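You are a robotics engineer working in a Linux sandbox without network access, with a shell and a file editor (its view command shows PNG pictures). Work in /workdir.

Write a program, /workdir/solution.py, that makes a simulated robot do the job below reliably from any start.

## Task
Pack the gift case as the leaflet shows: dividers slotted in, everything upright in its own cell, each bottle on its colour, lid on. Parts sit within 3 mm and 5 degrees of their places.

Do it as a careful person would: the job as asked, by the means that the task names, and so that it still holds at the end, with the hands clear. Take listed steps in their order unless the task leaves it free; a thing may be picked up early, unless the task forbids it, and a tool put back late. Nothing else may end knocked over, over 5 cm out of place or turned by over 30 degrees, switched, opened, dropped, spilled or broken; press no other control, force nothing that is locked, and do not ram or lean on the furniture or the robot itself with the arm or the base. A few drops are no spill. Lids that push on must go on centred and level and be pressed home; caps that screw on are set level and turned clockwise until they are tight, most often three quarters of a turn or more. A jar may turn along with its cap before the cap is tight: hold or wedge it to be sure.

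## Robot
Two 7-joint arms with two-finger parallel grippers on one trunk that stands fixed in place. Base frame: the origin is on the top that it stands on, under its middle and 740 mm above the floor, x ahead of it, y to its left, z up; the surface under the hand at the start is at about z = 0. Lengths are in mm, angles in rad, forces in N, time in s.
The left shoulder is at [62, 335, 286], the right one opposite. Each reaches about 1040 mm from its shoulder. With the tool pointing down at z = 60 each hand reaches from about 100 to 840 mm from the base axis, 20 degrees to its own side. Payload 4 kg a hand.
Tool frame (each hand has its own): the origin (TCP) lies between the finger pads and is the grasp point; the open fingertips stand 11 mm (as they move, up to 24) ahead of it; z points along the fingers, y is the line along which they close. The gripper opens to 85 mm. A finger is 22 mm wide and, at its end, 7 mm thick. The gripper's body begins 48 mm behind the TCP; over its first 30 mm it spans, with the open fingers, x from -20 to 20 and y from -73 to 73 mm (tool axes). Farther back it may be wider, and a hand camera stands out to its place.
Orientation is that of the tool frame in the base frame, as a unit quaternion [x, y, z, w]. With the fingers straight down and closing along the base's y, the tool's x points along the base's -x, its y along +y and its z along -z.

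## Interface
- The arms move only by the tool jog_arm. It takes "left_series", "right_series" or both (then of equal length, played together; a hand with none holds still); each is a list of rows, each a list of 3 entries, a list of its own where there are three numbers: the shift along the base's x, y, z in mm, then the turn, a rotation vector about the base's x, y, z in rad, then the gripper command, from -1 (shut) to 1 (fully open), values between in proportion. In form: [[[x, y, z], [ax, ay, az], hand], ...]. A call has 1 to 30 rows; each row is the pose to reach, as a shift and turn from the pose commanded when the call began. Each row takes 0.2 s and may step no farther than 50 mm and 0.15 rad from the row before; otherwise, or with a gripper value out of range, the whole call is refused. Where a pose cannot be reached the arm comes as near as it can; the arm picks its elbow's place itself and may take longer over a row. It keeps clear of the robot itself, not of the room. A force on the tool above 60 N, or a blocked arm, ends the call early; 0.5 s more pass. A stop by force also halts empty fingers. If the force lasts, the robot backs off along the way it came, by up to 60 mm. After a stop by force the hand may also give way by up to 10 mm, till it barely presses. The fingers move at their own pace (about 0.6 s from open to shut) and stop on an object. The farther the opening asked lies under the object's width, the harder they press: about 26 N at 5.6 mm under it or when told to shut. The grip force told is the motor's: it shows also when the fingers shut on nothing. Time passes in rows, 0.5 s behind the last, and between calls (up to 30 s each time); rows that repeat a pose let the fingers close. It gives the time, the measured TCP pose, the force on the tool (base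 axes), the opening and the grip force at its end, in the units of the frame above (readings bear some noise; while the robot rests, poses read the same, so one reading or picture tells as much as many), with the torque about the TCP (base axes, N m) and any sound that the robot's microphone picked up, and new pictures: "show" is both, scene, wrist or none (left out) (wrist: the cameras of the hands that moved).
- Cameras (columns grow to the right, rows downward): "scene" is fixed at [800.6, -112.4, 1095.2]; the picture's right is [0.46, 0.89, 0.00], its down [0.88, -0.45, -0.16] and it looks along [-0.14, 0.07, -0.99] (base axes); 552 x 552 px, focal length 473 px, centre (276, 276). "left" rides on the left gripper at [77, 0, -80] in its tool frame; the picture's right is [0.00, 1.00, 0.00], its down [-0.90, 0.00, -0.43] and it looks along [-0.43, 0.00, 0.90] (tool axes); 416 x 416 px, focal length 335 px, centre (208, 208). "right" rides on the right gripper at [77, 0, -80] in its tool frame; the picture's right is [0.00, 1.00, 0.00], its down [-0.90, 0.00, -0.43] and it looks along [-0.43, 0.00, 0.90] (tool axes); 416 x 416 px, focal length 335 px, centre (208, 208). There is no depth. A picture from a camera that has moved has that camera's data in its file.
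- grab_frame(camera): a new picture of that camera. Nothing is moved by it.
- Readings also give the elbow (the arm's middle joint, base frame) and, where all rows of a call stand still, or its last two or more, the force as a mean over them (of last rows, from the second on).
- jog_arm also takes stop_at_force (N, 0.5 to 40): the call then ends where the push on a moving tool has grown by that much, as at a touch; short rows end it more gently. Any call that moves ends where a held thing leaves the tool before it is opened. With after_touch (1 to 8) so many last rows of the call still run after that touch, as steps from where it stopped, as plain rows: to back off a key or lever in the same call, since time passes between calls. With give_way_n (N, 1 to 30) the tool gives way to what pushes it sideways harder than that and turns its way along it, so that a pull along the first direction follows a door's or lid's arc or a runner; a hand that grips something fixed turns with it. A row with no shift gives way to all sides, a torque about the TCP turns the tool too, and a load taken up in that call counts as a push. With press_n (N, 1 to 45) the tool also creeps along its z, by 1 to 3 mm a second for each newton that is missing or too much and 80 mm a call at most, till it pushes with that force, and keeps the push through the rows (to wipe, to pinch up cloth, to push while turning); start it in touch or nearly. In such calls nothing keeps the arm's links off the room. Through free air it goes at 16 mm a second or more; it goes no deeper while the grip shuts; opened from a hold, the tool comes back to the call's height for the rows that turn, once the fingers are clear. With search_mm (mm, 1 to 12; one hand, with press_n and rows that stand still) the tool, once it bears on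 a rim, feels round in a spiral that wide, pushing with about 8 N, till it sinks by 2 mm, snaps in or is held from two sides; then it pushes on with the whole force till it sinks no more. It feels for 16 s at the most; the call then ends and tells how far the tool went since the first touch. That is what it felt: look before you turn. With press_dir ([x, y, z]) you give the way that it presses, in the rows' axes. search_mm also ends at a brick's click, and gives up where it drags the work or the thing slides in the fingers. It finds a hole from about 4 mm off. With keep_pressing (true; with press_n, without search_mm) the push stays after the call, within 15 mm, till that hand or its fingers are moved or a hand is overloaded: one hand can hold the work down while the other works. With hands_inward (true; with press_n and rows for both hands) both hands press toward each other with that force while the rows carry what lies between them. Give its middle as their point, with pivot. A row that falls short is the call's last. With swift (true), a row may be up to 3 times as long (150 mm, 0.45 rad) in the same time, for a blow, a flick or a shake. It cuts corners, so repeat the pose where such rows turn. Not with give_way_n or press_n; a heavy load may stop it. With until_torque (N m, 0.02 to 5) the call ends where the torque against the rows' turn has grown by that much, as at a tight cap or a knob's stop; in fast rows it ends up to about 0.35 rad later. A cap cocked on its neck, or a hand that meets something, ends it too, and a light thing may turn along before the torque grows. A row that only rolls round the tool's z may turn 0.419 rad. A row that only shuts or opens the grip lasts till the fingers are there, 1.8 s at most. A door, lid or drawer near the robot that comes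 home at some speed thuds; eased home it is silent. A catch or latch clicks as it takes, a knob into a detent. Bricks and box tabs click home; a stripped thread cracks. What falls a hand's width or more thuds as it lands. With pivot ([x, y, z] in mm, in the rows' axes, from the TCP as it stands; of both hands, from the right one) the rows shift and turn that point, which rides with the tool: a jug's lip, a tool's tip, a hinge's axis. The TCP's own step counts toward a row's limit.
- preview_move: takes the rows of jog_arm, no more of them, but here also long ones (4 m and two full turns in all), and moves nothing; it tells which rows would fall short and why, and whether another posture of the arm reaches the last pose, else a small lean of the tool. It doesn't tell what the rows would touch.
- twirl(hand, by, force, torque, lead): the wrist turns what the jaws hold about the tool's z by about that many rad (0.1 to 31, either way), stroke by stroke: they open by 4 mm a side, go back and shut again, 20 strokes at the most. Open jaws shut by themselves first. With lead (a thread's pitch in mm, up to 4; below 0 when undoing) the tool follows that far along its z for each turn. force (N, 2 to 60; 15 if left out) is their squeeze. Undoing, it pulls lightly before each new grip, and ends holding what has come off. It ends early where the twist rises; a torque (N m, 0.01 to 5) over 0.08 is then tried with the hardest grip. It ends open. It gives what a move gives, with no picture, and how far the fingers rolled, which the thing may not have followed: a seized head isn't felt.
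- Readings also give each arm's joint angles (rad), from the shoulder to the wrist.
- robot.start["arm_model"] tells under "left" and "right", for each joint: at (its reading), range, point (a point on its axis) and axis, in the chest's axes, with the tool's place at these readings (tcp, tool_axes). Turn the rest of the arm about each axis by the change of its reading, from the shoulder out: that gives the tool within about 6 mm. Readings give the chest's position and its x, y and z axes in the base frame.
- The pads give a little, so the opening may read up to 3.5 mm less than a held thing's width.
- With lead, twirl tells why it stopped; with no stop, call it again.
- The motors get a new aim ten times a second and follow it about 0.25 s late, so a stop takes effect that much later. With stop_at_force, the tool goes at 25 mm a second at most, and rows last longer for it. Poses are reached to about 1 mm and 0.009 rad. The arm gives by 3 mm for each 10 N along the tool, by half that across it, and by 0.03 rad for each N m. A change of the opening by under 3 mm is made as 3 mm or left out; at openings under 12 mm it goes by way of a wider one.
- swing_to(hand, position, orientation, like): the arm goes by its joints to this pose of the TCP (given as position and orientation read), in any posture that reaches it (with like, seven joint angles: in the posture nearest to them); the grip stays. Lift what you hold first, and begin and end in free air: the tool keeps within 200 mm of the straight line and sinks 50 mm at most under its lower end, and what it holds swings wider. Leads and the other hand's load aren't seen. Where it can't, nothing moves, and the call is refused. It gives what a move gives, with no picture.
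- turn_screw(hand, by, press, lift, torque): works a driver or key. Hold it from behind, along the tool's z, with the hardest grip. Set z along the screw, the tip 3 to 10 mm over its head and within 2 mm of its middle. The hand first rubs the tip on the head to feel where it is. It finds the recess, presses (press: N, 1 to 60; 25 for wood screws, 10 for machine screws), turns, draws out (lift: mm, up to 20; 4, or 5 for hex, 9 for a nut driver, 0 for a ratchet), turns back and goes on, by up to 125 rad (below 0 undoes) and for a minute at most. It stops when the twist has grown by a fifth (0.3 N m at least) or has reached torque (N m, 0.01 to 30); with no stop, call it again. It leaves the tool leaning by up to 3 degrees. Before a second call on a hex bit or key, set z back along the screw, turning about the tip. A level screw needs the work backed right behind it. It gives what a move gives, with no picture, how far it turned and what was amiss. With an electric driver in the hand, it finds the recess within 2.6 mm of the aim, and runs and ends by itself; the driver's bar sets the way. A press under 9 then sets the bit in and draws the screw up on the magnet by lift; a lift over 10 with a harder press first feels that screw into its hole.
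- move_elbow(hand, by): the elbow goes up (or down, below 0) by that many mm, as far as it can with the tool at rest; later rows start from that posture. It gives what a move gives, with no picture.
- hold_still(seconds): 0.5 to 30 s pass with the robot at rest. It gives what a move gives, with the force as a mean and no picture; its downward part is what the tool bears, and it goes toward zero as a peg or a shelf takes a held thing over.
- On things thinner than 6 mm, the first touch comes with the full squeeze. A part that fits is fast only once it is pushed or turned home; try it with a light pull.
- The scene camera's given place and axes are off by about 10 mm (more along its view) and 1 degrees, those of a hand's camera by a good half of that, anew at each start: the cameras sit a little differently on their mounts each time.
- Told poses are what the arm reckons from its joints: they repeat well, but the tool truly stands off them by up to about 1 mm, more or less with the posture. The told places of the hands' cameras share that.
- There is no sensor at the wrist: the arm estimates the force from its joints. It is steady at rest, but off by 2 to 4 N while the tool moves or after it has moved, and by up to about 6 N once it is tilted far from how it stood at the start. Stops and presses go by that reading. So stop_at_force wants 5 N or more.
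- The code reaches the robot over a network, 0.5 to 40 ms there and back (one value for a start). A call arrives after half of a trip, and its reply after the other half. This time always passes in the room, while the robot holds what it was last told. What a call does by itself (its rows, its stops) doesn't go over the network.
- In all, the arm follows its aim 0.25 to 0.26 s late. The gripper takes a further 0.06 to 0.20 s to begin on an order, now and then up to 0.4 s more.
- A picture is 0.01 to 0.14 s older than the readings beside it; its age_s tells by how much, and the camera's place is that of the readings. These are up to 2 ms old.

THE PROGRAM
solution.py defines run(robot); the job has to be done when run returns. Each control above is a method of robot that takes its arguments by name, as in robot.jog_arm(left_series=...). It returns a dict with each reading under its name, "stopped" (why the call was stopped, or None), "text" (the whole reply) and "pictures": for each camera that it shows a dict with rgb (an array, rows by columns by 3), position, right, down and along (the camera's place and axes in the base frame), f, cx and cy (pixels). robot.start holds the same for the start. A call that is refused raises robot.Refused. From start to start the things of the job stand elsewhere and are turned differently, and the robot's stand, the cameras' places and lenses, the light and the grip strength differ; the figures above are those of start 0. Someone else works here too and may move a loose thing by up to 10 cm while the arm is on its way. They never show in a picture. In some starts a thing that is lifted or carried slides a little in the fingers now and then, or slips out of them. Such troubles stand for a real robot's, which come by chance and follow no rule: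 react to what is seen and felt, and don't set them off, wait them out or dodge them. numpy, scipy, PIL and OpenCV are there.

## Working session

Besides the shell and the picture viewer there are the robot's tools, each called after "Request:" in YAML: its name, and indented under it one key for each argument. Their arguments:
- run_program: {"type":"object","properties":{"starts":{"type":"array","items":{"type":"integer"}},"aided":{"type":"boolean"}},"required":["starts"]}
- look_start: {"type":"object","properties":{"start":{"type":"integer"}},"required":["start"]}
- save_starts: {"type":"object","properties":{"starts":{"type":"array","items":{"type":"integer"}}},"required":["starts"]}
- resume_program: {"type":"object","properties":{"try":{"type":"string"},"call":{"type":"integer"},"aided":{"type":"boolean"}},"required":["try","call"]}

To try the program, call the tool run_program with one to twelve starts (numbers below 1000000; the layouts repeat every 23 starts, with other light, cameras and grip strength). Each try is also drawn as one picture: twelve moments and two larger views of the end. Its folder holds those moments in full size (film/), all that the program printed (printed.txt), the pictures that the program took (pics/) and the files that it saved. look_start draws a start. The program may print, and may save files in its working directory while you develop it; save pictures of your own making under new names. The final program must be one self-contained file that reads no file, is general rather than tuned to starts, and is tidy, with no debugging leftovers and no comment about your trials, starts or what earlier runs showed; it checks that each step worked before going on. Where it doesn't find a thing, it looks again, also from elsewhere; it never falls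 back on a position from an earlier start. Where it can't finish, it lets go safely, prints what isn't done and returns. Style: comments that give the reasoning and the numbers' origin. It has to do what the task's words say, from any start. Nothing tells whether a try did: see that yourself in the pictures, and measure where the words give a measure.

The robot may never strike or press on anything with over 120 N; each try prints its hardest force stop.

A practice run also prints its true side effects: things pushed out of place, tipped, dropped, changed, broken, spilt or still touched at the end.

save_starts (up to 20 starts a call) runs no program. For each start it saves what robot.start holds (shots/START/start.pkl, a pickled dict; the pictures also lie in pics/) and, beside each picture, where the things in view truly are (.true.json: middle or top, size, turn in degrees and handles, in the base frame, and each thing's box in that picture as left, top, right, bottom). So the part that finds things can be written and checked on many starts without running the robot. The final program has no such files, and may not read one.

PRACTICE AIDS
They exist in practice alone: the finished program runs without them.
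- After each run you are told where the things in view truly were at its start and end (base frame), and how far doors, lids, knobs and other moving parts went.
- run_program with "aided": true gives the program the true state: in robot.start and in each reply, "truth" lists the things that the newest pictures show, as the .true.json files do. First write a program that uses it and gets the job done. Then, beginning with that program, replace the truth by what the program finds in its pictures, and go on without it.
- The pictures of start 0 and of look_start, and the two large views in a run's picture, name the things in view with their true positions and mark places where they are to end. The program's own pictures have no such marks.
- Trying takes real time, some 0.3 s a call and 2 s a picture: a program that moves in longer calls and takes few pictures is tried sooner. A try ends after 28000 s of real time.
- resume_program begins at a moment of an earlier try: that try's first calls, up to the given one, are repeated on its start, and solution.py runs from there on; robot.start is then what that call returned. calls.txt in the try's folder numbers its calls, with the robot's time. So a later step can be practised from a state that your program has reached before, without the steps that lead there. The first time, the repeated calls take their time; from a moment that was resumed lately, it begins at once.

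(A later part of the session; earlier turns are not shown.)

```bash
cd /workdir && cat src/50_job*
```

```text
# ------------------------------------------------------------------------------------------
# The job
# ------------------------------------------------------------------------------------------

CARRY = 125.0     # a carried part's foot clears everything; the tallest, a packed bottle, is at 108
CLEAR = 120.0     # and so do empty fingertips
TRIES = 7         # for each part; a slip or a move by someone else costs one
HOVER = 6.0       # the gap under a part while it is lined up
SPARE = 10.0      # by how much the fingers open wider than a fallen part
STROKE = 15.0     # how far an item is rolled at a time; its top then passes under the 22 mm fingertips
# Where a part is aimed, try by try, in case its measured pose is off by a little.
AIMS = [(0, 0), (0, 0), (0.7, 0), (-0.7, 0), (0, 0.7), (0, -0.7)]
OBSERVER = np.radians(50)  # the bearing from the case to the watching camera, and its slant
BESIDE = pose(turn=(0, -np.pi / 2, 0))  # a frame at a lying item's foot: x toward its top, z up


class Job:
    def __init__(self, robot):
        readings = dict(robot.start)
        self.left, self.right = self.hands = [Hand(robot, side, readings) for side in ("left", "right")]
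        self.bench = Bench()
        self.scans = 0

    def other(self, hand):
        return self.left if hand is self.right else self.right

    def run(self):
        for hand in self.hands:
            hand.unwind()
            hand.set_opening(85)
        self.calibrate()
        *contents, lid = self.bench.parts
        for _ in range(3):
            for part in contents:
                self.pack(part)
            if self.inspect_contents():
                return self.pack(lid)
        raise Trouble("the contents do not stay in their places")

    # -- Looking round ---------------------------------------------------------------------

    def scan(self, hand):
        """Pictures of a hand's half of the table from straight above, each time from new places.
        They are 400 mm wide and 140 apart, so every spot shows in several."""
        aside = 25 * (self.scans // 2 % 3)
        self.scans += 1
        hand.rest()
        views, rows = [], (520, 380, 240, 100, -40)
        for x, y in [(440, y) for y in rows] + [(580, y) for y in rows[::-1]]:
            hand.move(hand.aimed((x - aside / 2, hand.sign * (y + aside), 100), 330, hand.sign * np.pi / 2, 0, 0))
            views.append(hand.look())
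        hand.rest()
        return views

    def calibrate(self):
        """Calibrates both hand cameras on the case, seen from all four sides, and finds the parts."""
        for _ in range(3):
            views = self.scan(self.left) + self.scan(self.right)
            self.bench.case.frame = self.bench.spot_case(views, np.arange(0, np.pi, 0.03))
            cases = [self.bench.calibrate(hand, self.circle(hand), [view for view in views if view.hand is hand])
                     for hand in self.hands]
            if all(case is not None for case in cases):
                # The arms may disagree by over 2 mm on where the case is, so both are shifted to their mean.
                middle = np.mean([place_of(case) for case in cases], 0)
                for hand, case in zip(self.hands, cases):
                    hand.offset = middle - place_of(case)
                self.bench.case.frame = upright(*middle, yaw_of(cases[0]))
                return self.bench.find_lost(views, EdgeMaps(views, 1.2))
        raise Missing(self.bench.case)

    def circle(self, hand, target=None):
        """Close pictures from four sides, of the case unless another point is given. From 290 mm the
        case fills the picture, and at a slant of 0.36 rad the floor of a cell still shows."""
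        target = carry(self.bench.case.frame, FLOOR * UP) if target is None else target
        views = []
        for quarter in range(4):
            goal = hand.aimed(target, 290, hand.sign * quarter * np.pi / 2, 0.36)
            if hand.reaches(goal):
                hand.move(goal)
                views.append(hand.look())
        hand.rest()
        return views

    def survey(self, part):
        """Looks for a part all over the table, and checks the case and the other parts meanwhile."""
        bench = self.bench
        self.right.rest()
        views = self.scan(self.left) + self.scan(self.right)
        maps = EdgeMaps(views, 1.2)
        if part.frame is None:
            bench.check_seat(part, views)  # it may have slipped into its seat
        if not bench.find_case(views, maps):
            return
        for other in bench.loose():
            if other.fallen or (other.frame is not None and not bench.refit(other, views)):
                other.frame, other.fallen = None, False
        bench.find_lost(views, maps)
        dropped = [other for other in bench.loose(Divider) if other.home is not None and other.frame is None]
        if dropped:
            views = views[len(views) // 2:] + self.circle(self.right, bench.rack)
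        for other in dropped:
            bench.find_dropped(other, views)

    def find_case(self, hand):
        views = self.scan(hand)
        self.bench.find_case(views, EdgeMaps(views, 1.2))

    def inspect_contents(self):
        """Before the lid hides them: whether all items still stand in their places."""
        self.left.rest()
        views = self.circle(self.right)
        if not self.bench.refit_case(views):
            self.find_case(self.right)
            views = self.circle(self.right)
        for part in self.bench.parts:
            if isinstance(part, Item):
                self.bench.check_seat(part, views)
        return not self.bench.loose(Item)

    # -- One part --------------------------------------------------------------------------

    def pack(self, part):
        """Whatever goes wrong, what is still held is set down, and the part is looked for afresh."""
        for _ in range(TRIES):
            try:
                if not part.packed:
                    self.attempt(part)
            except Trouble as trouble:
                print(f"Starting over with the {part.name}: {trouble}.")
                for hand in sorted(self.hands, key=lambda hand: hand.held is not None):
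                    with suppress(Trouble):
                        self.put_down(hand, part)
                part.frame = None
            if part.packed:
                return
        raise Trouble(f"the {part.name} could not be packed")

    def attempt(self, part):
        if not self.bench.undisturbed(part):
            self.survey(part)
        if part.packed:
            return self.revisit(part)
        if not self.bench.candidates(part):
            raise Missing(part)
        LOG("=== pack", part.name)
        if isinstance(part, Item) and part.fallen:
            self.stand_up(part)
        if self.bench.undisturbed(part):
            hand, grip, yaw = self.plan(part)
            self.take(hand, part, grip)
        elif self.retrieve(part):
            hand, yaw = self.right, self.seat_yaws(part)[0]
        else:
            return self.make_room(part)
        self.deliver(hand, part, yaw)
        self.make_sure(hand, part)

    def seat_yaws(self, part):
        """The yaws with which a hand may bring a part. Between an item's neighbours there is most room
        along the diagonals. Otherwise the holding hand's camera keeps away from the watching hand."""
        if isinstance(part, Item):
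            return yaw_of(self.bench.case.frame) + np.pi / 4 + np.arange(4) * np.pi / 2
        return [yaw for yaw in yaw_of(self.bench.seat(part)) + np.array([0, np.pi]) if np.cos(yaw - OBSERVER) > 0]

    def crowding(self, part, tool):
        """By how much the open fingers come nearer than 20 mm to other items' tops."""
        others = [place_of(self.bench.seat(other) if other.packed else other.frame) for other in self.bench.parts
                  if other is not part and isinstance(other, Item) and other.frame is not None]
        tips = carry(tool, [(x, side * (part.opening / 2 + 12.5), 0) for x in (-11, 0, 11) for side in SIDES])
        gaps = [np.linalg.norm((tip - other)[:2]) - Item.width / 2 for tip in tips for other in others]
        return 20 - min([20, *gaps])

    def plan(self, part):
        """Chooses the hand, its grip (the tool's pose in the part's frame) and its yaw in the case.
        A lean of the hand extends its reach, but is the last resort."""
        case, seat, shelf = self.bench.case.frame, self.bench.seat(part), self.bench.shelf
        if isinstance(part, Item):
            grips = product(self.hands, (0, -0.1, 0.1, -0.2, 0.2), np.arange(24) * np.pi / 12)
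        else:  # dividers and lid stand on the right
            grips = product([self.right], [0], (0, np.pi))
        options = []
        for hand, lean, yaw in grips:
            grip = tool_pose(part.grip, yaw, lean)
            at_part = part.frame @ grip
            if not (hand.reaches(at_part, raised(at_part, CARRY - MAT)) and clear_of_leaflet(at_part)
                    and shelf.distance(carry(at_part, gripper(part.width, part.opening))) > 0):
                continue
            awkward = abs(hand.sign * hand.heading(at_part) - np.pi / 2)
            cost = self.crowding(part, at_part) / 3 + 20 * abs(lean) + 0.3 * awkward
            for seat_yaw in self.seat_yaws(part):
                at_case = tool_pose(place_of(seat) + part.grip + (CARRY - seat[2, 3]) * UP, seat_yaw, lean)
                if hand.reaches(at_case):
                    turn = abs(hand.heading(at_case) - hand.heading(at_part))
                    stretch = max(hand.stretch(at_part), hand.stretch(at_case))
                    # The camera sees most of the case from above its middle.
                    aside = np.linalg.norm((place_of(at_case @ hand.mount) - place_of(case))[:2])
                    options.append((cost + 0.3 * turn + stretch / 100 + aside / 50, hand, grip, seat_yaw))
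        if not options:
            raise Trouble(f"the {part.name} is out of reach")
        return min(options, key=lambda option: option[0])[1:]

    def take(self, hand, part, grip):
        """Looks at the part twice on the way down, grips it and lifts it straight up."""
        self.other(hand).rest()
        hand.rise(LOOK)
        hand.opening = part.opening
        # A long part needs distance to fit in the picture, and a divider shows its length only from aside.
        first = part.frame @ grip
        first[:3, 3] = first[0, 3] - 45 * isinstance(part, Divider), first[1, 3], LOOK + part.half[0]
        hand.move(first)
        views = []
        for gap in (part.depth + 12, 0):
            views.append(hand.look())
            if not self.bench.refit(part, views, judged=np.s_[-1:], proof=0.5):
                raise Missing(part)
            goal = raised(part.frame @ grip, gap)
            if gap:
                hand.move(raised(goal, max(CLEAR + fingertip(0) - goal[2, 3], 0)))
            else:
                hand.settle(np.eye(4), raised(goal, hand.tool[2, 3] - goal[2, 3]), 1.0)
            if hand.lower(goal):
                raise Missing(part)
        part.frame = part.facing(part.frame, hand.heading(hand.tool))
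        hand.grasp(part, part.width)
        hand.rise(hand.tool[2, 3] + CARRY - part.frame[2, 3])

    def put_down(self, hand, part):
        """Stands a part at its pose, if the hand still holds it upright, and withdraws."""
        try:
            if hand.held is None or part.fallen:
                return
            hand.rise(hand.tool[2, 3] + CARRY - (hand.tool @ hand.held)[2, 3])
            self.other(hand).rest()
            hand.held = pinched(hand.held)
            hand.move(raised(part.frame, CARRY - part.frame[2, 3]) @ inverse(hand.held))
            for aside in AIMS:  # a divider may have to be offered to its holder several times
                hand.approach(hand.held, part.frame @ pose((*aside, 25)), 0.3)
                hand.nudge(-26 * UP, step=1.5, touch=6)
                if (hand.tool @ hand.held)[2, 3] < part.frame[2, 3] + 6:
                    break
            hand.release()
        finally:
            hand.let_go()

    def seat(self, part, yaw, height=0, aside=(0, 0)):
        """A part's pose above its seat, for a hand that comes at a given yaw."""
        return part.facing(self.bench.seat(part) @ pose((*aside, height)), yaw)

    def watch(self, hand, part):
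        """Aims a hand's camera at a part's seat; from farther to the left where the arm is too short."""
        target = np.r_[place_of(self.bench.seat(part))[:2], part.height + 25]
        goals = [hand.aimed(target, 310, OBSERVER + aside + np.pi, OBSERVER) for aside in np.arange(0, 0.6, 0.1)]
        hand.opening = 85
        hand.move(next(filter(hand.reaches, goals), goals[-1]))

    def views_of(self, hand, part):
        """Dividers and the lid hide their own ends from the hand's camera, so the other hand watches."""
        return [hand.look()] if isinstance(part, Item) else [hand.look(), self.other(hand).look()]

    def measure(self, hand, part):
        """Measures how the part is held; gives its foot's place over the seat, and its tilt."""
        frame = self.bench.sight(part, hand.tool @ pinched(hand.held), self.views_of(hand, part), (0, -4, -8))
        hand.held = inverse(hand.tool) @ frame
        foot, tilt = self.bench.misplacement(part, frame)
        LOG("   foot", foot, "tilt", round(tilt * 1e3), "held", place_of(hand.held))
        return foot, tilt

    def deliver(self, hand, part, yaw):
        """Carries the held part to the case and leaves it in its seat."""
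        other, height = self.other(hand), CARRY - MAT - part.seat[2, 3]
        for _ in range(3):
            hand.move(self.seat(part, yaw, height) @ inverse(hand.held))
            if not isinstance(part, Item):
                self.watch(other, part)
            try:
                self.measure(hand, part)
                hand.settle(hand.held, self.seat(part, yaw, height), 1.5)
                return self.insert(hand, part, yaw)
            except Missing as trouble:
                if trouble.thing is not self.bench.case:
                    raise
                print(f"Looking round: {trouble}.")
                hand.rest()
                self.find_case(other)
        raise Missing(self.bench.case)

    def insert(self, hand, part, yaw):
        """Lines the part up just above the case, lowers it in and lets go once it is down."""
        hover = part.entry + HOVER
        for aside in AIMS:
            if hand.lower(self.seat(part, yaw, hover, aside) @ inverse(hand.held)):
                hand.nudge(2 * HOVER * UP)  # it hangs lower than it did
                self.measure(hand, part)
                continue
            for _ in range(3):
                hand.settle(hand.held, self.seat(part, yaw, hover, aside), part.aim)
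                foot, tilt = self.measure(hand, part)
                if np.hypot(*(foot[:2] - aside)) < 1.5 * part.aim and tilt < 0.015 and foot[2] > part.entry + 1:
                    break
            # A part that catches at one end pivots in the fingers before any force shows, so the
            # first few mm are checked by eye.
            if not hand.nudge((part.entered - foot[2]) * UP, step=1.0, touch=6):
                before = tilt
                foot, tilt = self.measure(hand, part)
                if foot[2] < part.entered + 3 and tilt < before + 0.02 and np.hypot(*foot[:2]) < TOLERANCE:
                    hand.nudge((part.release - foot[2]) * UP, step=2.0, touch=part.push)
                    foot, tilt = self.bench.misplacement(part, hand.tool @ hand.held)
                    LOG("   down", foot)
                    if foot[2] < max(part.release, 0) + 6:  # it may have slid down a little meanwhile
                        return hand.release()
            LOG("   BLOCKED")
            hand.nudge((hover + 4 - self.bench.misplacement(part, hand.tool @ hand.held)[0][2]) * UP)
            self.measure(hand, part)
        raise Trouble(f"the {part.name} does not go in")

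    def make_sure(self, hand, part):
        """Looks whether a part sits in its seat. A divider or the lid is pressed home if it stands high."""
        above = raised(hand.tool, max(LOOK - hand.tool[2, 3], 50))
        hand.move(above, 25)
        if isinstance(part, Item):
            self.bench.check_seat(part, [hand.look()])
            if not part.packed:
                self.bench.check_seat(part, self.circle(hand))
            return
        seat, felt = self.seat(part, hand.heading(above)), np.inf
        for _ in range(4):
            part.frame = self.bench.sight(part, seat, self.views_of(hand, part), (0, 5, 11, 17))
            foot, tilt = self.bench.misplacement(part, part.frame)
            LOG("   seated", foot, "tilt", round(tilt * 1e3))
            part.packed = np.hypot(*foot[:2]) < TOLERANCE and min(foot[2], felt) + tilt * part.half[0] < 2.5
            if part.packed:
                return
            hand.set_opening(0)
            top = carry(seat, (part.height + fingertip(0)) * UP)
            hand.lower(pose(top + (foot[2] + 5) * UP))
            hand.lower(pose(top - 8 * UP), 1.0, part.push + 5)
            felt = hand.tool[2, 3] - top[2]  # touch tells the height more surely than pictures do
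            hand.move(above, 25)
        raise Trouble(f"the {part.name} does not go home")

    def revisit(self, part):
        """A divider or the lid that is found in its seat may still stand high."""
        if not isinstance(part, Item):
            part.packed = False
            self.right.move(tool_pose((*place_of(self.bench.seat(part))[:2], LOOK), self.seat_yaws(part)[0]))
            self.watch(self.left, part)
            self.make_sure(self.right, part)

    # -- Parts that have slipped and fallen over -------------------------------------------

    def descend(self, hand, part, grip):
        """Brings the fingers to a fallen part. An item may have rolled, so it is looked at once more."""
        above = backed(part.frame @ grip, STANDOFF)
        hand.move(raised(above, max(LOOK - above[2, 3], 0)))
        if isinstance(part, Item) and not self.bench.refit(part, [hand.look()]):
            raise Missing(part)
        hand.approach(np.eye(4), backed(part.frame @ grip, STANDOFF), 0.7)
        hand.lower(part.frame @ grip, step=2.0)

    def pick_up(self, hand, part, grip, width):
        hand.opening = width + SPARE
        self.descend(hand, part, grip)
        hand.grasp(part, width)
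        hand.rise(hand.tool[2, 3] + CARRY - MAT)

    @staticmethod
    def pass_on(part, giver, taker, grip):
        """One hand takes a part from the other, which draws back."""
        part.frame = giver.tool @ giver.held
        goal = part.frame @ grip
        taker.opening = part.width + 2 * SPARE
        taker.move(backed(goal, 35), 25)
        if taker.lower(goal):
            raise Missing(part)
        taker.grasp(part, part.width)
        giver.release()
        giver.move(backed(giver.tool, 60), 15)

    def stand_up(self, item):
        """One hand takes a lying item by its body and turns its top to the other, which stands it
        on the mat. They meet above that spot, each leaning 45 degrees to its own side."""
        for _ in range(6):
            options = list(self.holds_on(item, item.frame))
            if options:
                break
            self.roll_aside(item)
        else:
            raise Trouble(f"there is no way at the {item.name}")
        _, giver, spin, grip = min(options, key=lambda option: option[0])
        LOG("grip", _, len(options), giver.side, spin, place_of(grip), place_of(item.frame))
        taker = self.other(giver)
        taker.rest()
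        item.frame = item.frame @ upright(0, 0, 0, spin)
        self.pick_up(giver, item, grip, item.girth)
        by_top = tool_pose(item.grip, np.pi)  # with the camera away from the giver
        spot = self.free_spot(taker, item, by_top)
        giver.move(spot @ pose((CARRY + 30) * UP, (0, np.pi / 4, 0)) @ inverse(giver.held), 25)
        self.pass_on(item, giver, taker, by_top)
        item.fallen, item.frame = False, spot
        self.put_down(taker, item)

    def holds_on(self, item, frame):
        """Yields (cost, hand, spin, grip) for every way in which a hand can get at an item that lies
        at a pose. The spin about the item's axis leans the hand away from what stands beside it."""
        obstacles, points = self.bench.obstacles(item), gripper(item.girth, item.girth + SPARE)
        spins, depths = (0, -0.2, 0.2, -0.4, 0.4), (12, 7)  # the depth is the tips' under its axis
        for hand, spin, hold, depth, yaw in product(self.hands, spins, item.holds, depths, (0, np.pi)):
            grip = BESIDE @ tool_pose((hold, 0, fingertip(item.girth) - depth), yaw)
            tool = frame @ upright(0, 0, 0, spin) @ grip
            room = hand.room(tool, points, obstacles)
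            if room > 1.5:  # a deep, upright hold near its centre of mass is the safest
                cost = hand.stretch(tool) / 100 + 6 * abs(spin) - min(room, 6) - depth / 3 - hold / 10
                yield cost, hand, spin, grip

    def roll_aside(self, item):
        """Rolls an item under the shut fingertips toward the nearest place where it can be taken."""
        obstacles = self.bench.obstacles(item)
        for distance, side in product(STROKE * np.arange(1, 6), SIDES):
            path = [(0, side * y, z) for y in np.arange(10, distance + 1, 5) for z in item.holds]
            if (clearance(carry(item.frame, path), obstacles) > item.half[0]
                    and any(self.holds_on(item, item.frame @ pose((0, side * distance, 0))))):
                break
        else:
            raise Trouble(f"there is no way at the {item.name}")
        # The fingertips go twice as far as the item, so they begin behind its top.
        grips = [BESIDE @ tool_pose((hold, -side * STROKE / 2, item.girth / 2 + 3 + fingertip(0)), yaw)
                 for hold in item.holds for yaw in (-np.pi / 2, np.pi / 2)]
        room, hand, grip = max(((min(hand.room(item.frame @ grip, gripper(0, 0), obstacles), 6), hand, grip)
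                                for hand in self.hands for grip in grips), key=lambda option: option[0])
        LOG("grip roll", distance, side, room, hand.side, place_of(item.frame))
        if room < 1:
            raise Trouble(f"there is no way at the {item.name}")
        self.other(hand).rest()
        hand.opening = 0
        self.descend(hand, item, grip)
        hand.nudge(-8 * UP, step=0.7, touch=5)
        hand.nudge(-2.5 * UP, step=1)  # the arm gives by that much under 8 N
        hand.nudge(2 * side * STROKE * item.frame[:3, 1] * (1, 1, 0), step=2)
        hand.nudge(7 * UP, step=1)
        hand.opening = item.opening
        hand.rise(LOOK)
        if not self.bench.refit(item, [hand.look()], item.frame @ pose((0, side * STROKE, 0))):
            raise Missing(item)

    def free_spot(self, hand, item, grip):
        """A pose with room round it, within the hand's reach and 60 mm or more from the mat's edges."""
        x, y, _ = self.bench.rack
        spots = [upright(x + ahead, y + aside, MAT, hand.sign * np.pi / 2)
                 for ahead in range(-190, 21, 15) for aside in range(130, 600, 15)]
        spots = [spot for spot in spots if hand.reaches(raised(spot, CARRY + 30) @ grip)]
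        obstacles = self.bench.obstacles(item)
        return max(spots, key=lambda spot: min(clearance(carry(spot, [10 * UP, 90 * UP]), obstacles), 60)
                   - abs(spot[0, 3] - x + 85) / 10)

    def grips_on(self, divider):
        """Yields (cost, divider, grip, width) for every way in which the right hand can get at it:
        by its faces from the top or the foot, or by its long edges from either face."""
        obstacles, half = self.bench.obstacles(divider), divider.height / 2
        # Each way: a roll about the divider's length, the width, and the tips' height above its middle.
        ways = [(roll, divider.width, half - depth) for roll in (0, np.pi) for depth in (divider.depth, 12, 8)]
        ways += [(side * np.pi / 2 + skew, divider.height, divider.width / 2 - half * abs(skew) - depth)
                 for side in SIDES for skew in (0, -0.13, 0.13, -0.26, 0.26) for depth in (2.5, 4.5, 9)]
        # The end across from the camera stays free for the other hand.
        places = np.arange(46 - divider.half[0], divider.half[0] - 9, 4.5)
        for (roll, width, tips), yaw, along in product(ways, (0, np.pi), places):
            grip = (pose(half * UP, (roll, 0, 0)) @ upright(0, 0, 0, yaw)
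                    @ tool_pose((-along, 0, tips + fingertip(width)), 0))
            tool = divider.frame @ grip
            room = self.right.room(tool, gripper(width, width + SPARE), obstacles)
            if room > 1.5:  # a deep, upright hold on the middle of its top is the safest
                tilt, skew = np.pi - tilt_of(tool), abs(wrap(roll, np.pi / 2))
                cost = tips / 4 - min(room, 6) + 3 * tilt + 6 * skew + abs(along) / 15 - 12 * (roll == 0)
                yield cost, divider, grip, width

    def retrieve(self, part):
        """Takes the divider that is easiest to get at, which frees the others, and leaves it in the
        right hand as if it came from its holder; false if there is no way at any."""
        hand = self.right
        options = [option for other in self.bench.candidates(part) for option in self.grips_on(other)]
        if not options:
            return False
        _, other, grip, width = min(options, key=lambda option: option[0])
        part.frame, part.home, other.frame, other.home = other.frame, other.home, part.frame, part.home
        other.fallen, part.fallen = part.fallen, True
        LOG("grip", _, len(options), width, place_of(grip), np.degrees(np.pi - tilt_of(part.frame @ grip)), place_of(part.frame))
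        self.pick_up(hand, part, grip, width)
        if hand.held[0, 0] > 0:  # its x axis is to point away from the camera, as after any grip
            hand.held = hand.held @ upright(0, 0, 0, np.pi)
        if grip[2, 2] > -0.9 or abs(grip[0, 3]) > 5:  # not held by the middle of its top
            self.turn_up(part)
        part.fallen, part.frame = False, part.facing(part.home, -np.pi / 2)
        return True

    def turn_up(self, part):
        """The left hand takes the divider by its free end and turns its top to the right hand, which
        takes it anew. They meet above the holders, each leaning 45 degrees to its own side."""
        left, right = self.hands
        middle, length = pose(part.height / 2 * UP), part.half[0]
        meeting = tool_pose(self.bench.rack + (-40, 40, 140 + 0.75 * length), np.pi / 2, -np.pi / 4)
        # The pose in which the divider is taken anew, with its x axis toward the left hand.
        turned = meeting @ POINTING_DOWN @ inverse(middle)
        meeting[:3, 3] -= meeting[:3, :3] @ place_of(right.held @ middle)
        right.move(meeting, 25)
        part.frame = right.tool @ right.held
        end = pose((length - 20 + fingertip(part.width), 0, part.height / 2), (0, np.pi / 2, 0))
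        # Of the two ways round, the one that keeps the left wrist in the middle of its range.
        grip = min([end @ tool_pose((0, 0, 0), yaw) for yaw in (0, np.pi)], key=lambda grip: sum(
            abs(left.heading(frame @ grip) - np.pi * 0.8) for frame in (part.frame, turned)))
        self.pass_on(part, right, left, grip)
        left.move(turned @ inverse(left.held), 15)
        self.pass_on(part, left, right, tool_pose(part.grip, 0))
        left.rest()

    def make_room(self, part):
        """The lid may be in the way. It is set down crosswise on the bare table to the right of the mat."""
        lid, part.frame = self.bench.lid, None
        aside = upright(self.bench.rack[0] - 70, self.bench.rack[1] - 212, 0, np.pi)
        if lid.frame is None or lid.ground < MAT:
            raise Trouble(f"there is no way at the {part.name}")
        try:
            self.take(self.right, lid, self.plan(lid)[1])
            lid.frame, lid.ground = aside, 0
        finally:
            self.put_down(self.right, lid)


def run(robot):
    job = Job(robot)
    try:
        job.run()
    except Trouble as trouble:
        print(f"Stopped: {trouble}.")
    for hand in job.hands:
        try:
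            if hand.held is not None:
                hand.let_go()
            hand.rest()
        except Trouble as trouble:
            print(f"Not withdrawn: {trouble}.")
    left = [part.name for part in job.bench.loose()]
    print("Not done: " + ", ".join(left) + "." if left else "The case is packed and closed.")
```

```bash
cd /workdir && cat src/35_bench* && cat cap.py
```

```text
# ------------------------------------------------------------------------------------------
# The bench: where everything stands
# ------------------------------------------------------------------------------------------

ARM_ERROR = 0.5  # the tool stands off its told place by up to 1 mm, differently in each posture
TOLERANCE = 2.6  # the task's 3 mm, less what the measurement may err by
GOOD = 0.85      # from close by, a fit that has mistaken one edge for another finds a smaller share
# The dividers' one face is easily taken for their other, which shifts the case by their thickness.
MIXUPS = [(3, 0, 0), (-3, 0, 0), (0, 3, 0), (0, -3, 0)]


class Trouble(Exception):
    """A step cannot be done."""


class Missing(Trouble):
    def __init__(self, thing):
        super().__init__(f"the {thing.name} is not where it was last seen")
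        self.thing = thing


def tone(colours):
    """Colours on a scale where hue counts fully, and exposure by a third."""
    logs = np.log(np.asarray(colours, float) + 10)
    return logs - 0.65 * logs.mean(-1, keepdims=True)


def median_colour(samples):
    samples = np.vstack(samples)
    return np.median(samples, 0) if len(samples) else np.full(3, 128.0)


def better(first, others, merit, margin):
    """The best of several fits. The others are less likely, so they must beat the first by a margin."""
    return max([first, *others], key=lambda fit: merit(fit) + margin * (fit is first))


class Bench:
    def __init__(self):
        self.parts = leaflet()
        self.case, self.lid = Case(self.parts), self.parts[-1]

    def loose(self, kind=Part):
        return [part for part in self.parts if isinstance(part, kind) and not part.packed]

    def undisturbed(self, part):
        """Whether a part is known to stand upright and, if it is a divider, its neighbours too."""
        return all(other.frame is not None and not other.fallen
                   for other in (self.loose(Divider) if isinstance(part, Divider) else [part]))

    def candidates(self, part):
        """The parts in sight that could fill a part's seat: dividers of one size are all alike."""
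        return [other for other in self.loose(type(part))
                if other.frame is not None and (other is part or isinstance(part, Divider))]

    def seat(self, part):
        return self.case.frame @ part.seat

    @property
    def holders(self):
        return [block.within(part.home) for part in self.parts if part.home is not None for block in part.holder]

    @property
    def rack(self):
        """The middle of the dividers' holders."""
        return np.mean([block.middle for block in self.holders], 0)

    @property
    def shelf(self):
        """The side table beyond the mat's left end, 820 mm from the holders, with what stands on it."""
        return Box((-600, 812, 0), (200, 1200, 240), upright(*self.rack[:2]))

    def solids(self, *but):
        return [solid.within(thing.frame) for thing in [self.case, *self.loose()]
                if thing not in but and thing.frame is not None for solid in thing.shape.solids]

    def obstacles(self, part):
        return [*self.solids(part), *self.holders, self.shelf]

    def fit_pose(self, thing, views, frame, judged=slice(None)):
        """Measures a thing near a pose; gives its support in the `judged` views, and the new pose.
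        The wider search is a second choice, since it can take one edge for another. What stands
        upright can only have shifted and turned on the mat."""
        doubt = ((4, 4, 4, 0.15, 0.08, 0.04) if thing.fallen else
                 (4, 4, 0.5, 1e-4, 1e-4, 1e-4 if isinstance(thing, Item) else 0.03))
        shape, solids, fits = thing.fallen_shape if thing.fallen else thing.shape, self.solids(thing), []
        for reaches in ((4, 3, 2, 1.5), (14, 10, 7, 5, 3, 2, 1.5)):
            fits.append(Fit(lambda x: [(view, view.camera, shape, frame @ pose(x[:3], x[3:])) for view in views],
                            np.zeros(6), doubt, reaches, solids))
            if fits[-1].support(judged) > 0.7:
                break
        fit = max(fits, key=lambda fit: fit.support(judged))
        x = fit.x if thing.fallen else fit.x * (1, 1, 0, 0, 0, 1)
        LOG("refit", thing.name, len(fits), place_of(frame @ pose(x[:3])), fit.x, round(fit.support(judged), 2), fit.in_sight[-2:], fit.in_sight.sum())
        return fit.support(judged), frame @ pose(x[:3], x[3:])

    def refit(self, thing, views, frame=None, judged=slice(None), proof=None):
        """Updates a thing's pose from near where it was; false if it is not seen there."""
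        support, frame = self.fit_pose(thing, views, thing.frame if frame is None else frame, judged)
        if support < (proof or thing.proof):
            return False
        thing.frame = frame
        return True

    def refit_case(self, views, frame=None):
        if not self.refit(self.case, views, frame):
            return False
        fits = [self.fit_pose(self.case, views, self.case.frame @ pose(shift)) for shift in [(0, 0, 0), *MIXUPS]]
        self.case.frame = max(fits, key=lambda fit: fit[0])[1]
        return True

    def check_seat(self, part, views):
        """Counts a part as packed if it is seen in its seat, and as lost if it is not seen near it."""
        part.packed, part.fallen, part.frame = False, False, None
        if self.refit(part, views, self.seat(part), proof=part.proof_in_seat):
            part.packed = np.linalg.norm(self.misplacement(part, part.frame)[0]) < TOLERANCE
            LOG("   seated", self.misplacement(part, part.frame)[0], "tilt 0")

    def sight(self, part, frame, views, slides):
        """Measures the case together with a part in or above it, and gives the part's pose.

        Only their places relative to each other matter. The first view sets the frame; a second
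        one, from the other arm, may be off by that arm's own error (0.7 mm, 4 mrad). Between pads
        or in grooves the part can only slide and pivot in its own plane; several starts are tried.
        """
        case, grip = self.case.shape, pose((part.height - part.depth / 2) * UP)

        def stage(x):
            cameras = [views[0].camera] + [view.camera @ pose(x[10:13], x[13:]) for view in views[1:]]
            placed = frame @ grip @ pose(x[4:7], x[7:10]) @ inverse(grip)
            return [(view, camera, shape, where) for view, camera in zip(views, cameras)
                    for shape, where in ((case, upright(*x[:4])), (part.shape, placed))]

        of_case, of_part = np.s_[0::2], np.s_[1::2]
        doubt = [3, 3, 0.5, 0.02,                        # the case's place and yaw
                 1.2, 0.5, 4, 0.003, part.swing, 0.002]  # the part's shift and turn about its grip
        doubt += ([0.7] * 3 + [0.004] * 3) * len(views[1:])
        solids = self.solids(self.case, part) + views[0].fingers * len(views[1:])

        def fit_from(place, along=0, slide=0, pivot=0, reaches=(7, 5, 3, 2, 1.5, 1.5)):
            start = np.zeros(len(doubt))
            start[[0, 1, 2, 3, 4, 6, 8]] = *place[:2], MAT, yaw_of(self.case.frame), along, slide, pivot
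            return Fit(stage, start, doubt, reaches, solids)

        def merit(fit):
            return fit.support(of_case) + fit.support(of_part)

        # A wide search follows what has moved; a narrow one is not drawn to a stronger edge close by.
        place = place_of(self.case.frame)
        fit = max(fit_from(place), fit_from(place, reaches=(2.5, 2, 1.5, 1.5)), key=merit)
        if fit.support(of_case) < GOOD:
            fit = better(fit, [fit_from(carry(self.case.frame, shift)) for shift in MIXUPS],
                         lambda fit: fit.hits[of_case].sum(), 15)
        if fit.support(of_part) < GOOD:
            starts = [*product([0], slides, (0, 0.04, -0.04)), (-4, 0, 0), (4, 0, 0)]
            fit = better(fit, [fit_from(fit.x, *start) for start in starts], merit, 0.06)
        LOG("sight", 0, "sup", fit.hits / np.maximum(fit.in_sight, 1), fit.in_sight, "dcase", fit.x[:3] - place_of(self.case.frame), round(1e3 * (fit.x[3] - yaw_of(self.case.frame)), 1), "dpart", fit.x[4:7], (fit.x[7:10] * 1e3).round())
        if fit.least_support(of_case) < 0.57:  # chance finds some 0.4 of the edges, the right pose over 0.7
            raise Missing(self.case)
        self.case.frame = upright(*fit.x[:2], MAT, fit.x[3])
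        if fit.support(of_part) < part.proof_in_seat:
            raise Missing(part)
        return raised(stage(fit.x)[1][3], MAT - fit.x[2])

    def misplacement(self, part, frame):
        """How a pose differs from a part's seat: its foot in the seat's axes, and its tilt."""
        offset = inverse(self.seat(part)) @ frame
        return place_of(offset), tilt_of(offset)

    def spot_case(self, views, yaws, rises=(0,)):
        """Where the empty case seems to be to cameras that are not calibrated, hence in blurred maps.
        To a camera that is off along its line of sight, it seems higher or lower as well."""
        maps = EdgeMaps(views, 2.5)
        _, frame = max((next(maps.matches(self.case.marks, yaws, 1, 0, MAT + rise)) for rise in rises),
                       key=lambda match: match[0])
        LOG("spot", _, place_of(frame), yaw_of(frame))
        # The black dot tells which way round it stands; the place across from it is white.
        dark, light = (median_colour([view.colours(carry(frame, circle(0, row * PITCH / 2, FLOOR, 5)[:, :3]))
                                      for view in views]).sum() for row in (1, -1))
        return frame if dark < light else frame @ upright(0, 0, 0, np.pi)

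    def calibrate(self, hand, around, others):
        """Fits a hand camera's mount, and gives the case's pose; None if the pictures disagree.

        In pictures from `around` the case, an error of the mount turns with the hand while the
        case stays, which tells the two apart. Its first estimate is refined on the dots, which lie
        too far apart to be taken for each other, and then on all edges in all pictures.
        """
        hand.mount = NOMINAL_MOUNT
        yaws = yaw_of(self.case.frame) + np.linspace(-0.06, 0.06, 5)
        seeming = [self.spot_case([view], yaws, (-12, 0, 12)) for view in around]
        first = np.linalg.lstsq(np.vstack([np.c_[np.eye(3, 2), -view.camera[:3, :3]] for view in around]),
                                np.concatenate([place_of(frame) - MAT * UP for frame in seeming]), rcond=None)[0]
        x = [*first[:2], MAT, yaw_of(seeming[0]), *first[2:], 0, 0, 0]

        def stage(x):
            return [(view, pose(error) @ view.tool @ NOMINAL_MOUNT @ pose(x[4:7], x[7:10]), shape, upright(*x[:4]))
                    for view, error in zip(views, x[10:].reshape(-1, 3))]

        dots = Shape(self.case.dots.values(), self.case.empty.solids)
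        doubt = [10, 10, 1, 0.05] + [6] * 3 + [0.015] * 3  # the case; the mount, by the data sheet
        for views, shape, reaches in ((around, dots, (10, 8, 5, 3, 2)),
                                      (around + others, self.case.empty, (3, 2, 1.5, 1.5))):
            fit = Fit(stage, [*x, *np.zeros(3 * len(views))], doubt + [ARM_ERROR] * 3 * len(views), reaches)
            x = fit.x[:10]
        LOG("calibrate", hand.side, x[:4], x[4:7], x[7:] * 1e3, round(fit.support(), 2), fit.least_support(np.s_[:len(around)]), first)
        if fit.least_support(np.s_[:len(around)]) < 0.75:
            return None
        hand.mount = NOMINAL_MOUNT @ pose(x[4:7], x[7:])
        return upright(*x[:2], MAT, x[3])

    def find_case(self, views, maps):
        """Finds the case again; false if it is not seen. Nobody turns it right round."""
        if self.refit_case(views):
            return True
        yaws = yaw_of(self.case.frame) + np.arange(-1, 1, 0.02)
        return any(self.refit_case(views, frame) for _, frame in maps.matches(self.case.marks, yaws, 12, 10))

    def find_lost(self, views, maps):
        """Searches the mat round the case for the parts that have no pose, large ones first.
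        A divider that has left its holder may lie anyhow, and is left to `find_dropped`."""
        for thing in [self.case, *self.loose()]:
            if thing.frame is not None:
                maps.occupy(thing)
        for kind in (Lid, Item, LongDivider, ShortDivider):
            lost = [part for part in self.loose(kind) if part.frame is None and part.home is None]
            if lost:
                (self.find_items if kind is Item else self.find_alike)(lost, views, maps)
        for kind in (Bottle, Tube, Measure):
            lost = [item for item in self.loose(kind) if item.frame is None]
            if lost:
                self.find_lying(lost, views, maps)
        for part in self.loose(Divider):
            if part.home is None:
                part.home = part.frame

    def find_alike(self, parts, views, maps):
        """Gives upright parts of one oblong shape the best matches that a fit bears out."""
        yaws = np.arange(0, np.pi, 2.2 / parts[0].half[0])  # the ends stay within the maps' blur
        matches = maps.matches(parts[0].marks, yaws, len(parts) + 6, 15, parts[0].ground)
        for part in parts:
            if any(self.refit(part, views, frame) for _, frame in matches):
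                maps.occupy(part)

    def find_dropped(self, part, views):
        """A divider mostly drops back into its holder. Otherwise it is tried at every lean, on the
        mat and on top of the holders."""
        part.fallen = False
        _, part.frame = self.fit_pose(part, views, part.home)
        if self.evidence(part, views, part.frame) > 0.6:
            return
        x, y, _ = self.rack
        maps = EdgeMaps(views, 2.0, (x - 170, x + 150), (y - 220, y + 220))
        maps.occupy(self.case)
        part.fallen, frames = True, []
        for roll, rest in product(np.radians(np.arange(0, 91, 15)), (0, HOLDER)):
            attitude = pose((rest + part.width / 2 * np.sin(roll)) * UP, (roll, 0, 0))
            marks = moved(attitude, part.shape.edges)
            marks[:, 2] = 7 * np.round(marks[:, 2] / 7)  # so that few planes do
            yaws = np.arange(0, 2 * np.pi, 4 / part.half[0])
            frames += [self.fit_pose(part, views, frame @ attitude)[1]
                       for _, frame in maps.matches(marks, yaws, 2, 12)]
        upside_down = pose(part.height * UP, (np.pi, 0, 0))
        found = [(self.evidence(part, views, frame @ flip), frame @ flip) for frame in frames
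                 for flip in (np.eye(4), upside_down)]
        evidence, frame = max(found, key=lambda fit: fit[0])
        for e, f in sorted(found, key=lambda fit: -fit[0])[:6]: LOG("   cand", round(e, 2), carry(f, 28 * UP), f[:3, 2])
        LOG("fallen", evidence, frame)
        part.frame, part.fallen = (frame, True) if evidence > 0.5 else (None, False)

    def evidence(self, part, views, frame):
        """The support of a divider's lengthwise edges and of its ends and slots, as a geometric mean.
        Edges that lie on known things do not count, and few edges in sight count for little."""
        edges, solids = part.shape.edges, [solid.grown(2.5) for solid in self.solids(part)]
        if carry(frame, edges[:, :3])[:, 2].min() < MAT - 2:
            return 0.0
        pieces = [Shape([edges[edges[:, 3].round() == along]], part.shape.solids) for along in (1, 0)]
        fits = [Fit.as_it_is(piece, frame, views, solids) for piece in pieces]
        LOG('    ev', carry(frame, 28 * UP), frame[:3, 2], np.array([fit.hits.sum() / (fit.in_sight.sum() + 60) for fit in fits]))
        return np.sqrt(np.prod([fit.hits.sum() / (fit.in_sight.sum() + 60) for fit in fits]))

    def find_items(self, items, views, maps):
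        """Finds upright items by their round tops."""
        marks = np.vstack(list({item.height: item.marks for item in items}.values()))
        # A whole circle scores 0.5 or more; stray edges touch under half of it.
        matches = list(maps.matches(marks, [0], len(items), 28))
        LOG("tops", np.array([s for s, _ in matches]))
        self.share_out(items, [frame for score, frame in matches if score > 0.33], views)
        for item in items:
            if item.frame is not None and self.refit(item, views):
                maps.occupy(item)
            else:
                item.frame = None

    def find_lying(self, items, views, maps):
        """Finds items of one shape that have fallen over. Gleams can draw a match aside by some mm,
        so each is tried at the places round it that fit best, and either way round."""
        model, found = items[0], []
        model.fallen, shape, solids = True, model.fallen_shape, self.solids(model)
        for _, match in maps.matches(model.lying_marks, np.arange(0, 2 * np.pi, 0.07), len(items) + 2, 25):
            starts = [match @ upright(x, y, 0, yaw + flip) @ model.lying
                      for x, y, yaw, flip in product((-4, 0, 4), range(-9, 10, 3), (-0.1, 0, 0.1), (0, np.pi))]
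            near = [view for view in views if view.sees(place_of(match)[None])[0]]
            starts.sort(key=lambda frame: -Fit.as_it_is(shape, frame, near, solids).support())
            found += [self.fit_pose(model, near, frame) for frame in starts[:5]]
        middle, frames = model.height / 2 * UP, []
        for support, frame in sorted(found, key=lambda fit: -fit[0]):
            LOG("   cand", round(support, 2), carry(frame, middle), frame[:3, 2])
            gaps = [np.linalg.norm(carry(frame, middle) - carry(other, middle)) for other in frames]
            if support > 0.7 and min(gaps, default=np.inf) > 33:  # two items cannot lie closer
                frames.append(frame)
        self.share_out(items, frames[:len(items)], views)
        for item in items:
            item.fallen = item.frame is not None
            if item.fallen:
                maps.occupy(item)

    def share_out(self, items, frames, views):
        """Tells by colour which item is at which pose."""
        if not frames:
            return
        known = self.solids()
        seen = [self.colours_at(frame, views, known + [Cylinder(19.5, 0, 94, other) for other in frames
                                                       if other is not frame]) for frame in frames]
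        apart = np.linalg.norm(tone(seen)[:, None] - tone([item.colours for item in items]), axis=3)
        costs = apart @ (1.0, 0.5)  # tops are often overexposed
        pairs = list(zip(*linear_sum_assignment(costs)))
        LOG("costs", np.array([costs[a, b] for a, b in pairs]), "margin", min([costs[a, d] + costs[c, b] - costs[a, b] - costs[c, d] for a, b in pairs for c, d in pairs if a != c] or [9]).__round__(2))
        for found, item in pairs:
            items[item].frame = frames[found]

    @staticmethod
    def colours_at(frame, views, solids):
        """The colours of the side and the top of whichever item stands at a place."""
        sides, tops = [np.zeros((0, 3))], []
        for view in views:
            eye = carry(inverse(frame), place_of(view.camera))
            tops.append(view.colours(carry(frame, circle(0, 0, 90, 5, 8)[:, :3]), solids))
            if np.hypot(*eye[:2]) > 0.25 * eye[2]:  # from steeper above, the shoulder hides the label
                angles = np.arctan2(eye[1], eye[0]) + np.linspace(-0.7, 0.7, 5)
                points = [(14 * np.cos(angle), 14 * np.sin(angle), z)
                          for angle in angles for z in range(12, 37, 6)]
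                sides.append(view.colours(carry(frame, points), solids))
        return median_colour(sides), median_colour(tops)
"""replay a run's own solution on its recorded replies and store the arguments/results of sight()"""
import sys,pickle,numpy as np,inspect
run=sys.argv[1]
src=open(f'/workdir/runs/{run}/solution.py').read().split('# ---------------- development wrapper')[0]
G={'LOG':lambda *a:None}; exec(src,G)
R=pickle.load(open(f'/workdir/runs/{run}/rec.pkl','rb'))
class Fake:
    class Refused(Exception): pass
    def __init__(s): s.start=R[0][2]; s.n=0
    def __getattr__(s,name):
        def g(**kw):
            s.n+=1; assert R[s.n][0]==name,(s.n,name)
            o=dict(R[s.n][2]); o['n']=s.n; return o
        return g
vi=G['View'].__init__
def init(s,hand,reply): vi(s,hand,reply); s.n=reply['n']
G['View'].__init__=init
out=[]; B=G['Bench']; sight=B.sight
def state(b): return dict(case=b.case.frame.copy(),parts=[(None if p.frame is None else p.frame.copy(),p.packed) for p in b.parts])
def s2(b,part,frame,views,*a,**k):
    d=dict(run=run,caller=inspect.stack()[1].function,part=b.parts.index(part),name=part.name,frame=frame.copy(),views=[v.n for v in views],state=state(b),res=None,tool=views[0].tool)
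    out.append(d); r=sight(b,part,frame,views,*a,**k); d['res']=r; d['case']=b.case.frame.copy(); return r
B.sight=s2
try: G['run'](Fake())
except Exception as e: print(run,'ended',repr(e))
pickle.dump(out,open(f'/workdir/runs/{run}/sights.pkl','wb')); print(run,len(out))
```

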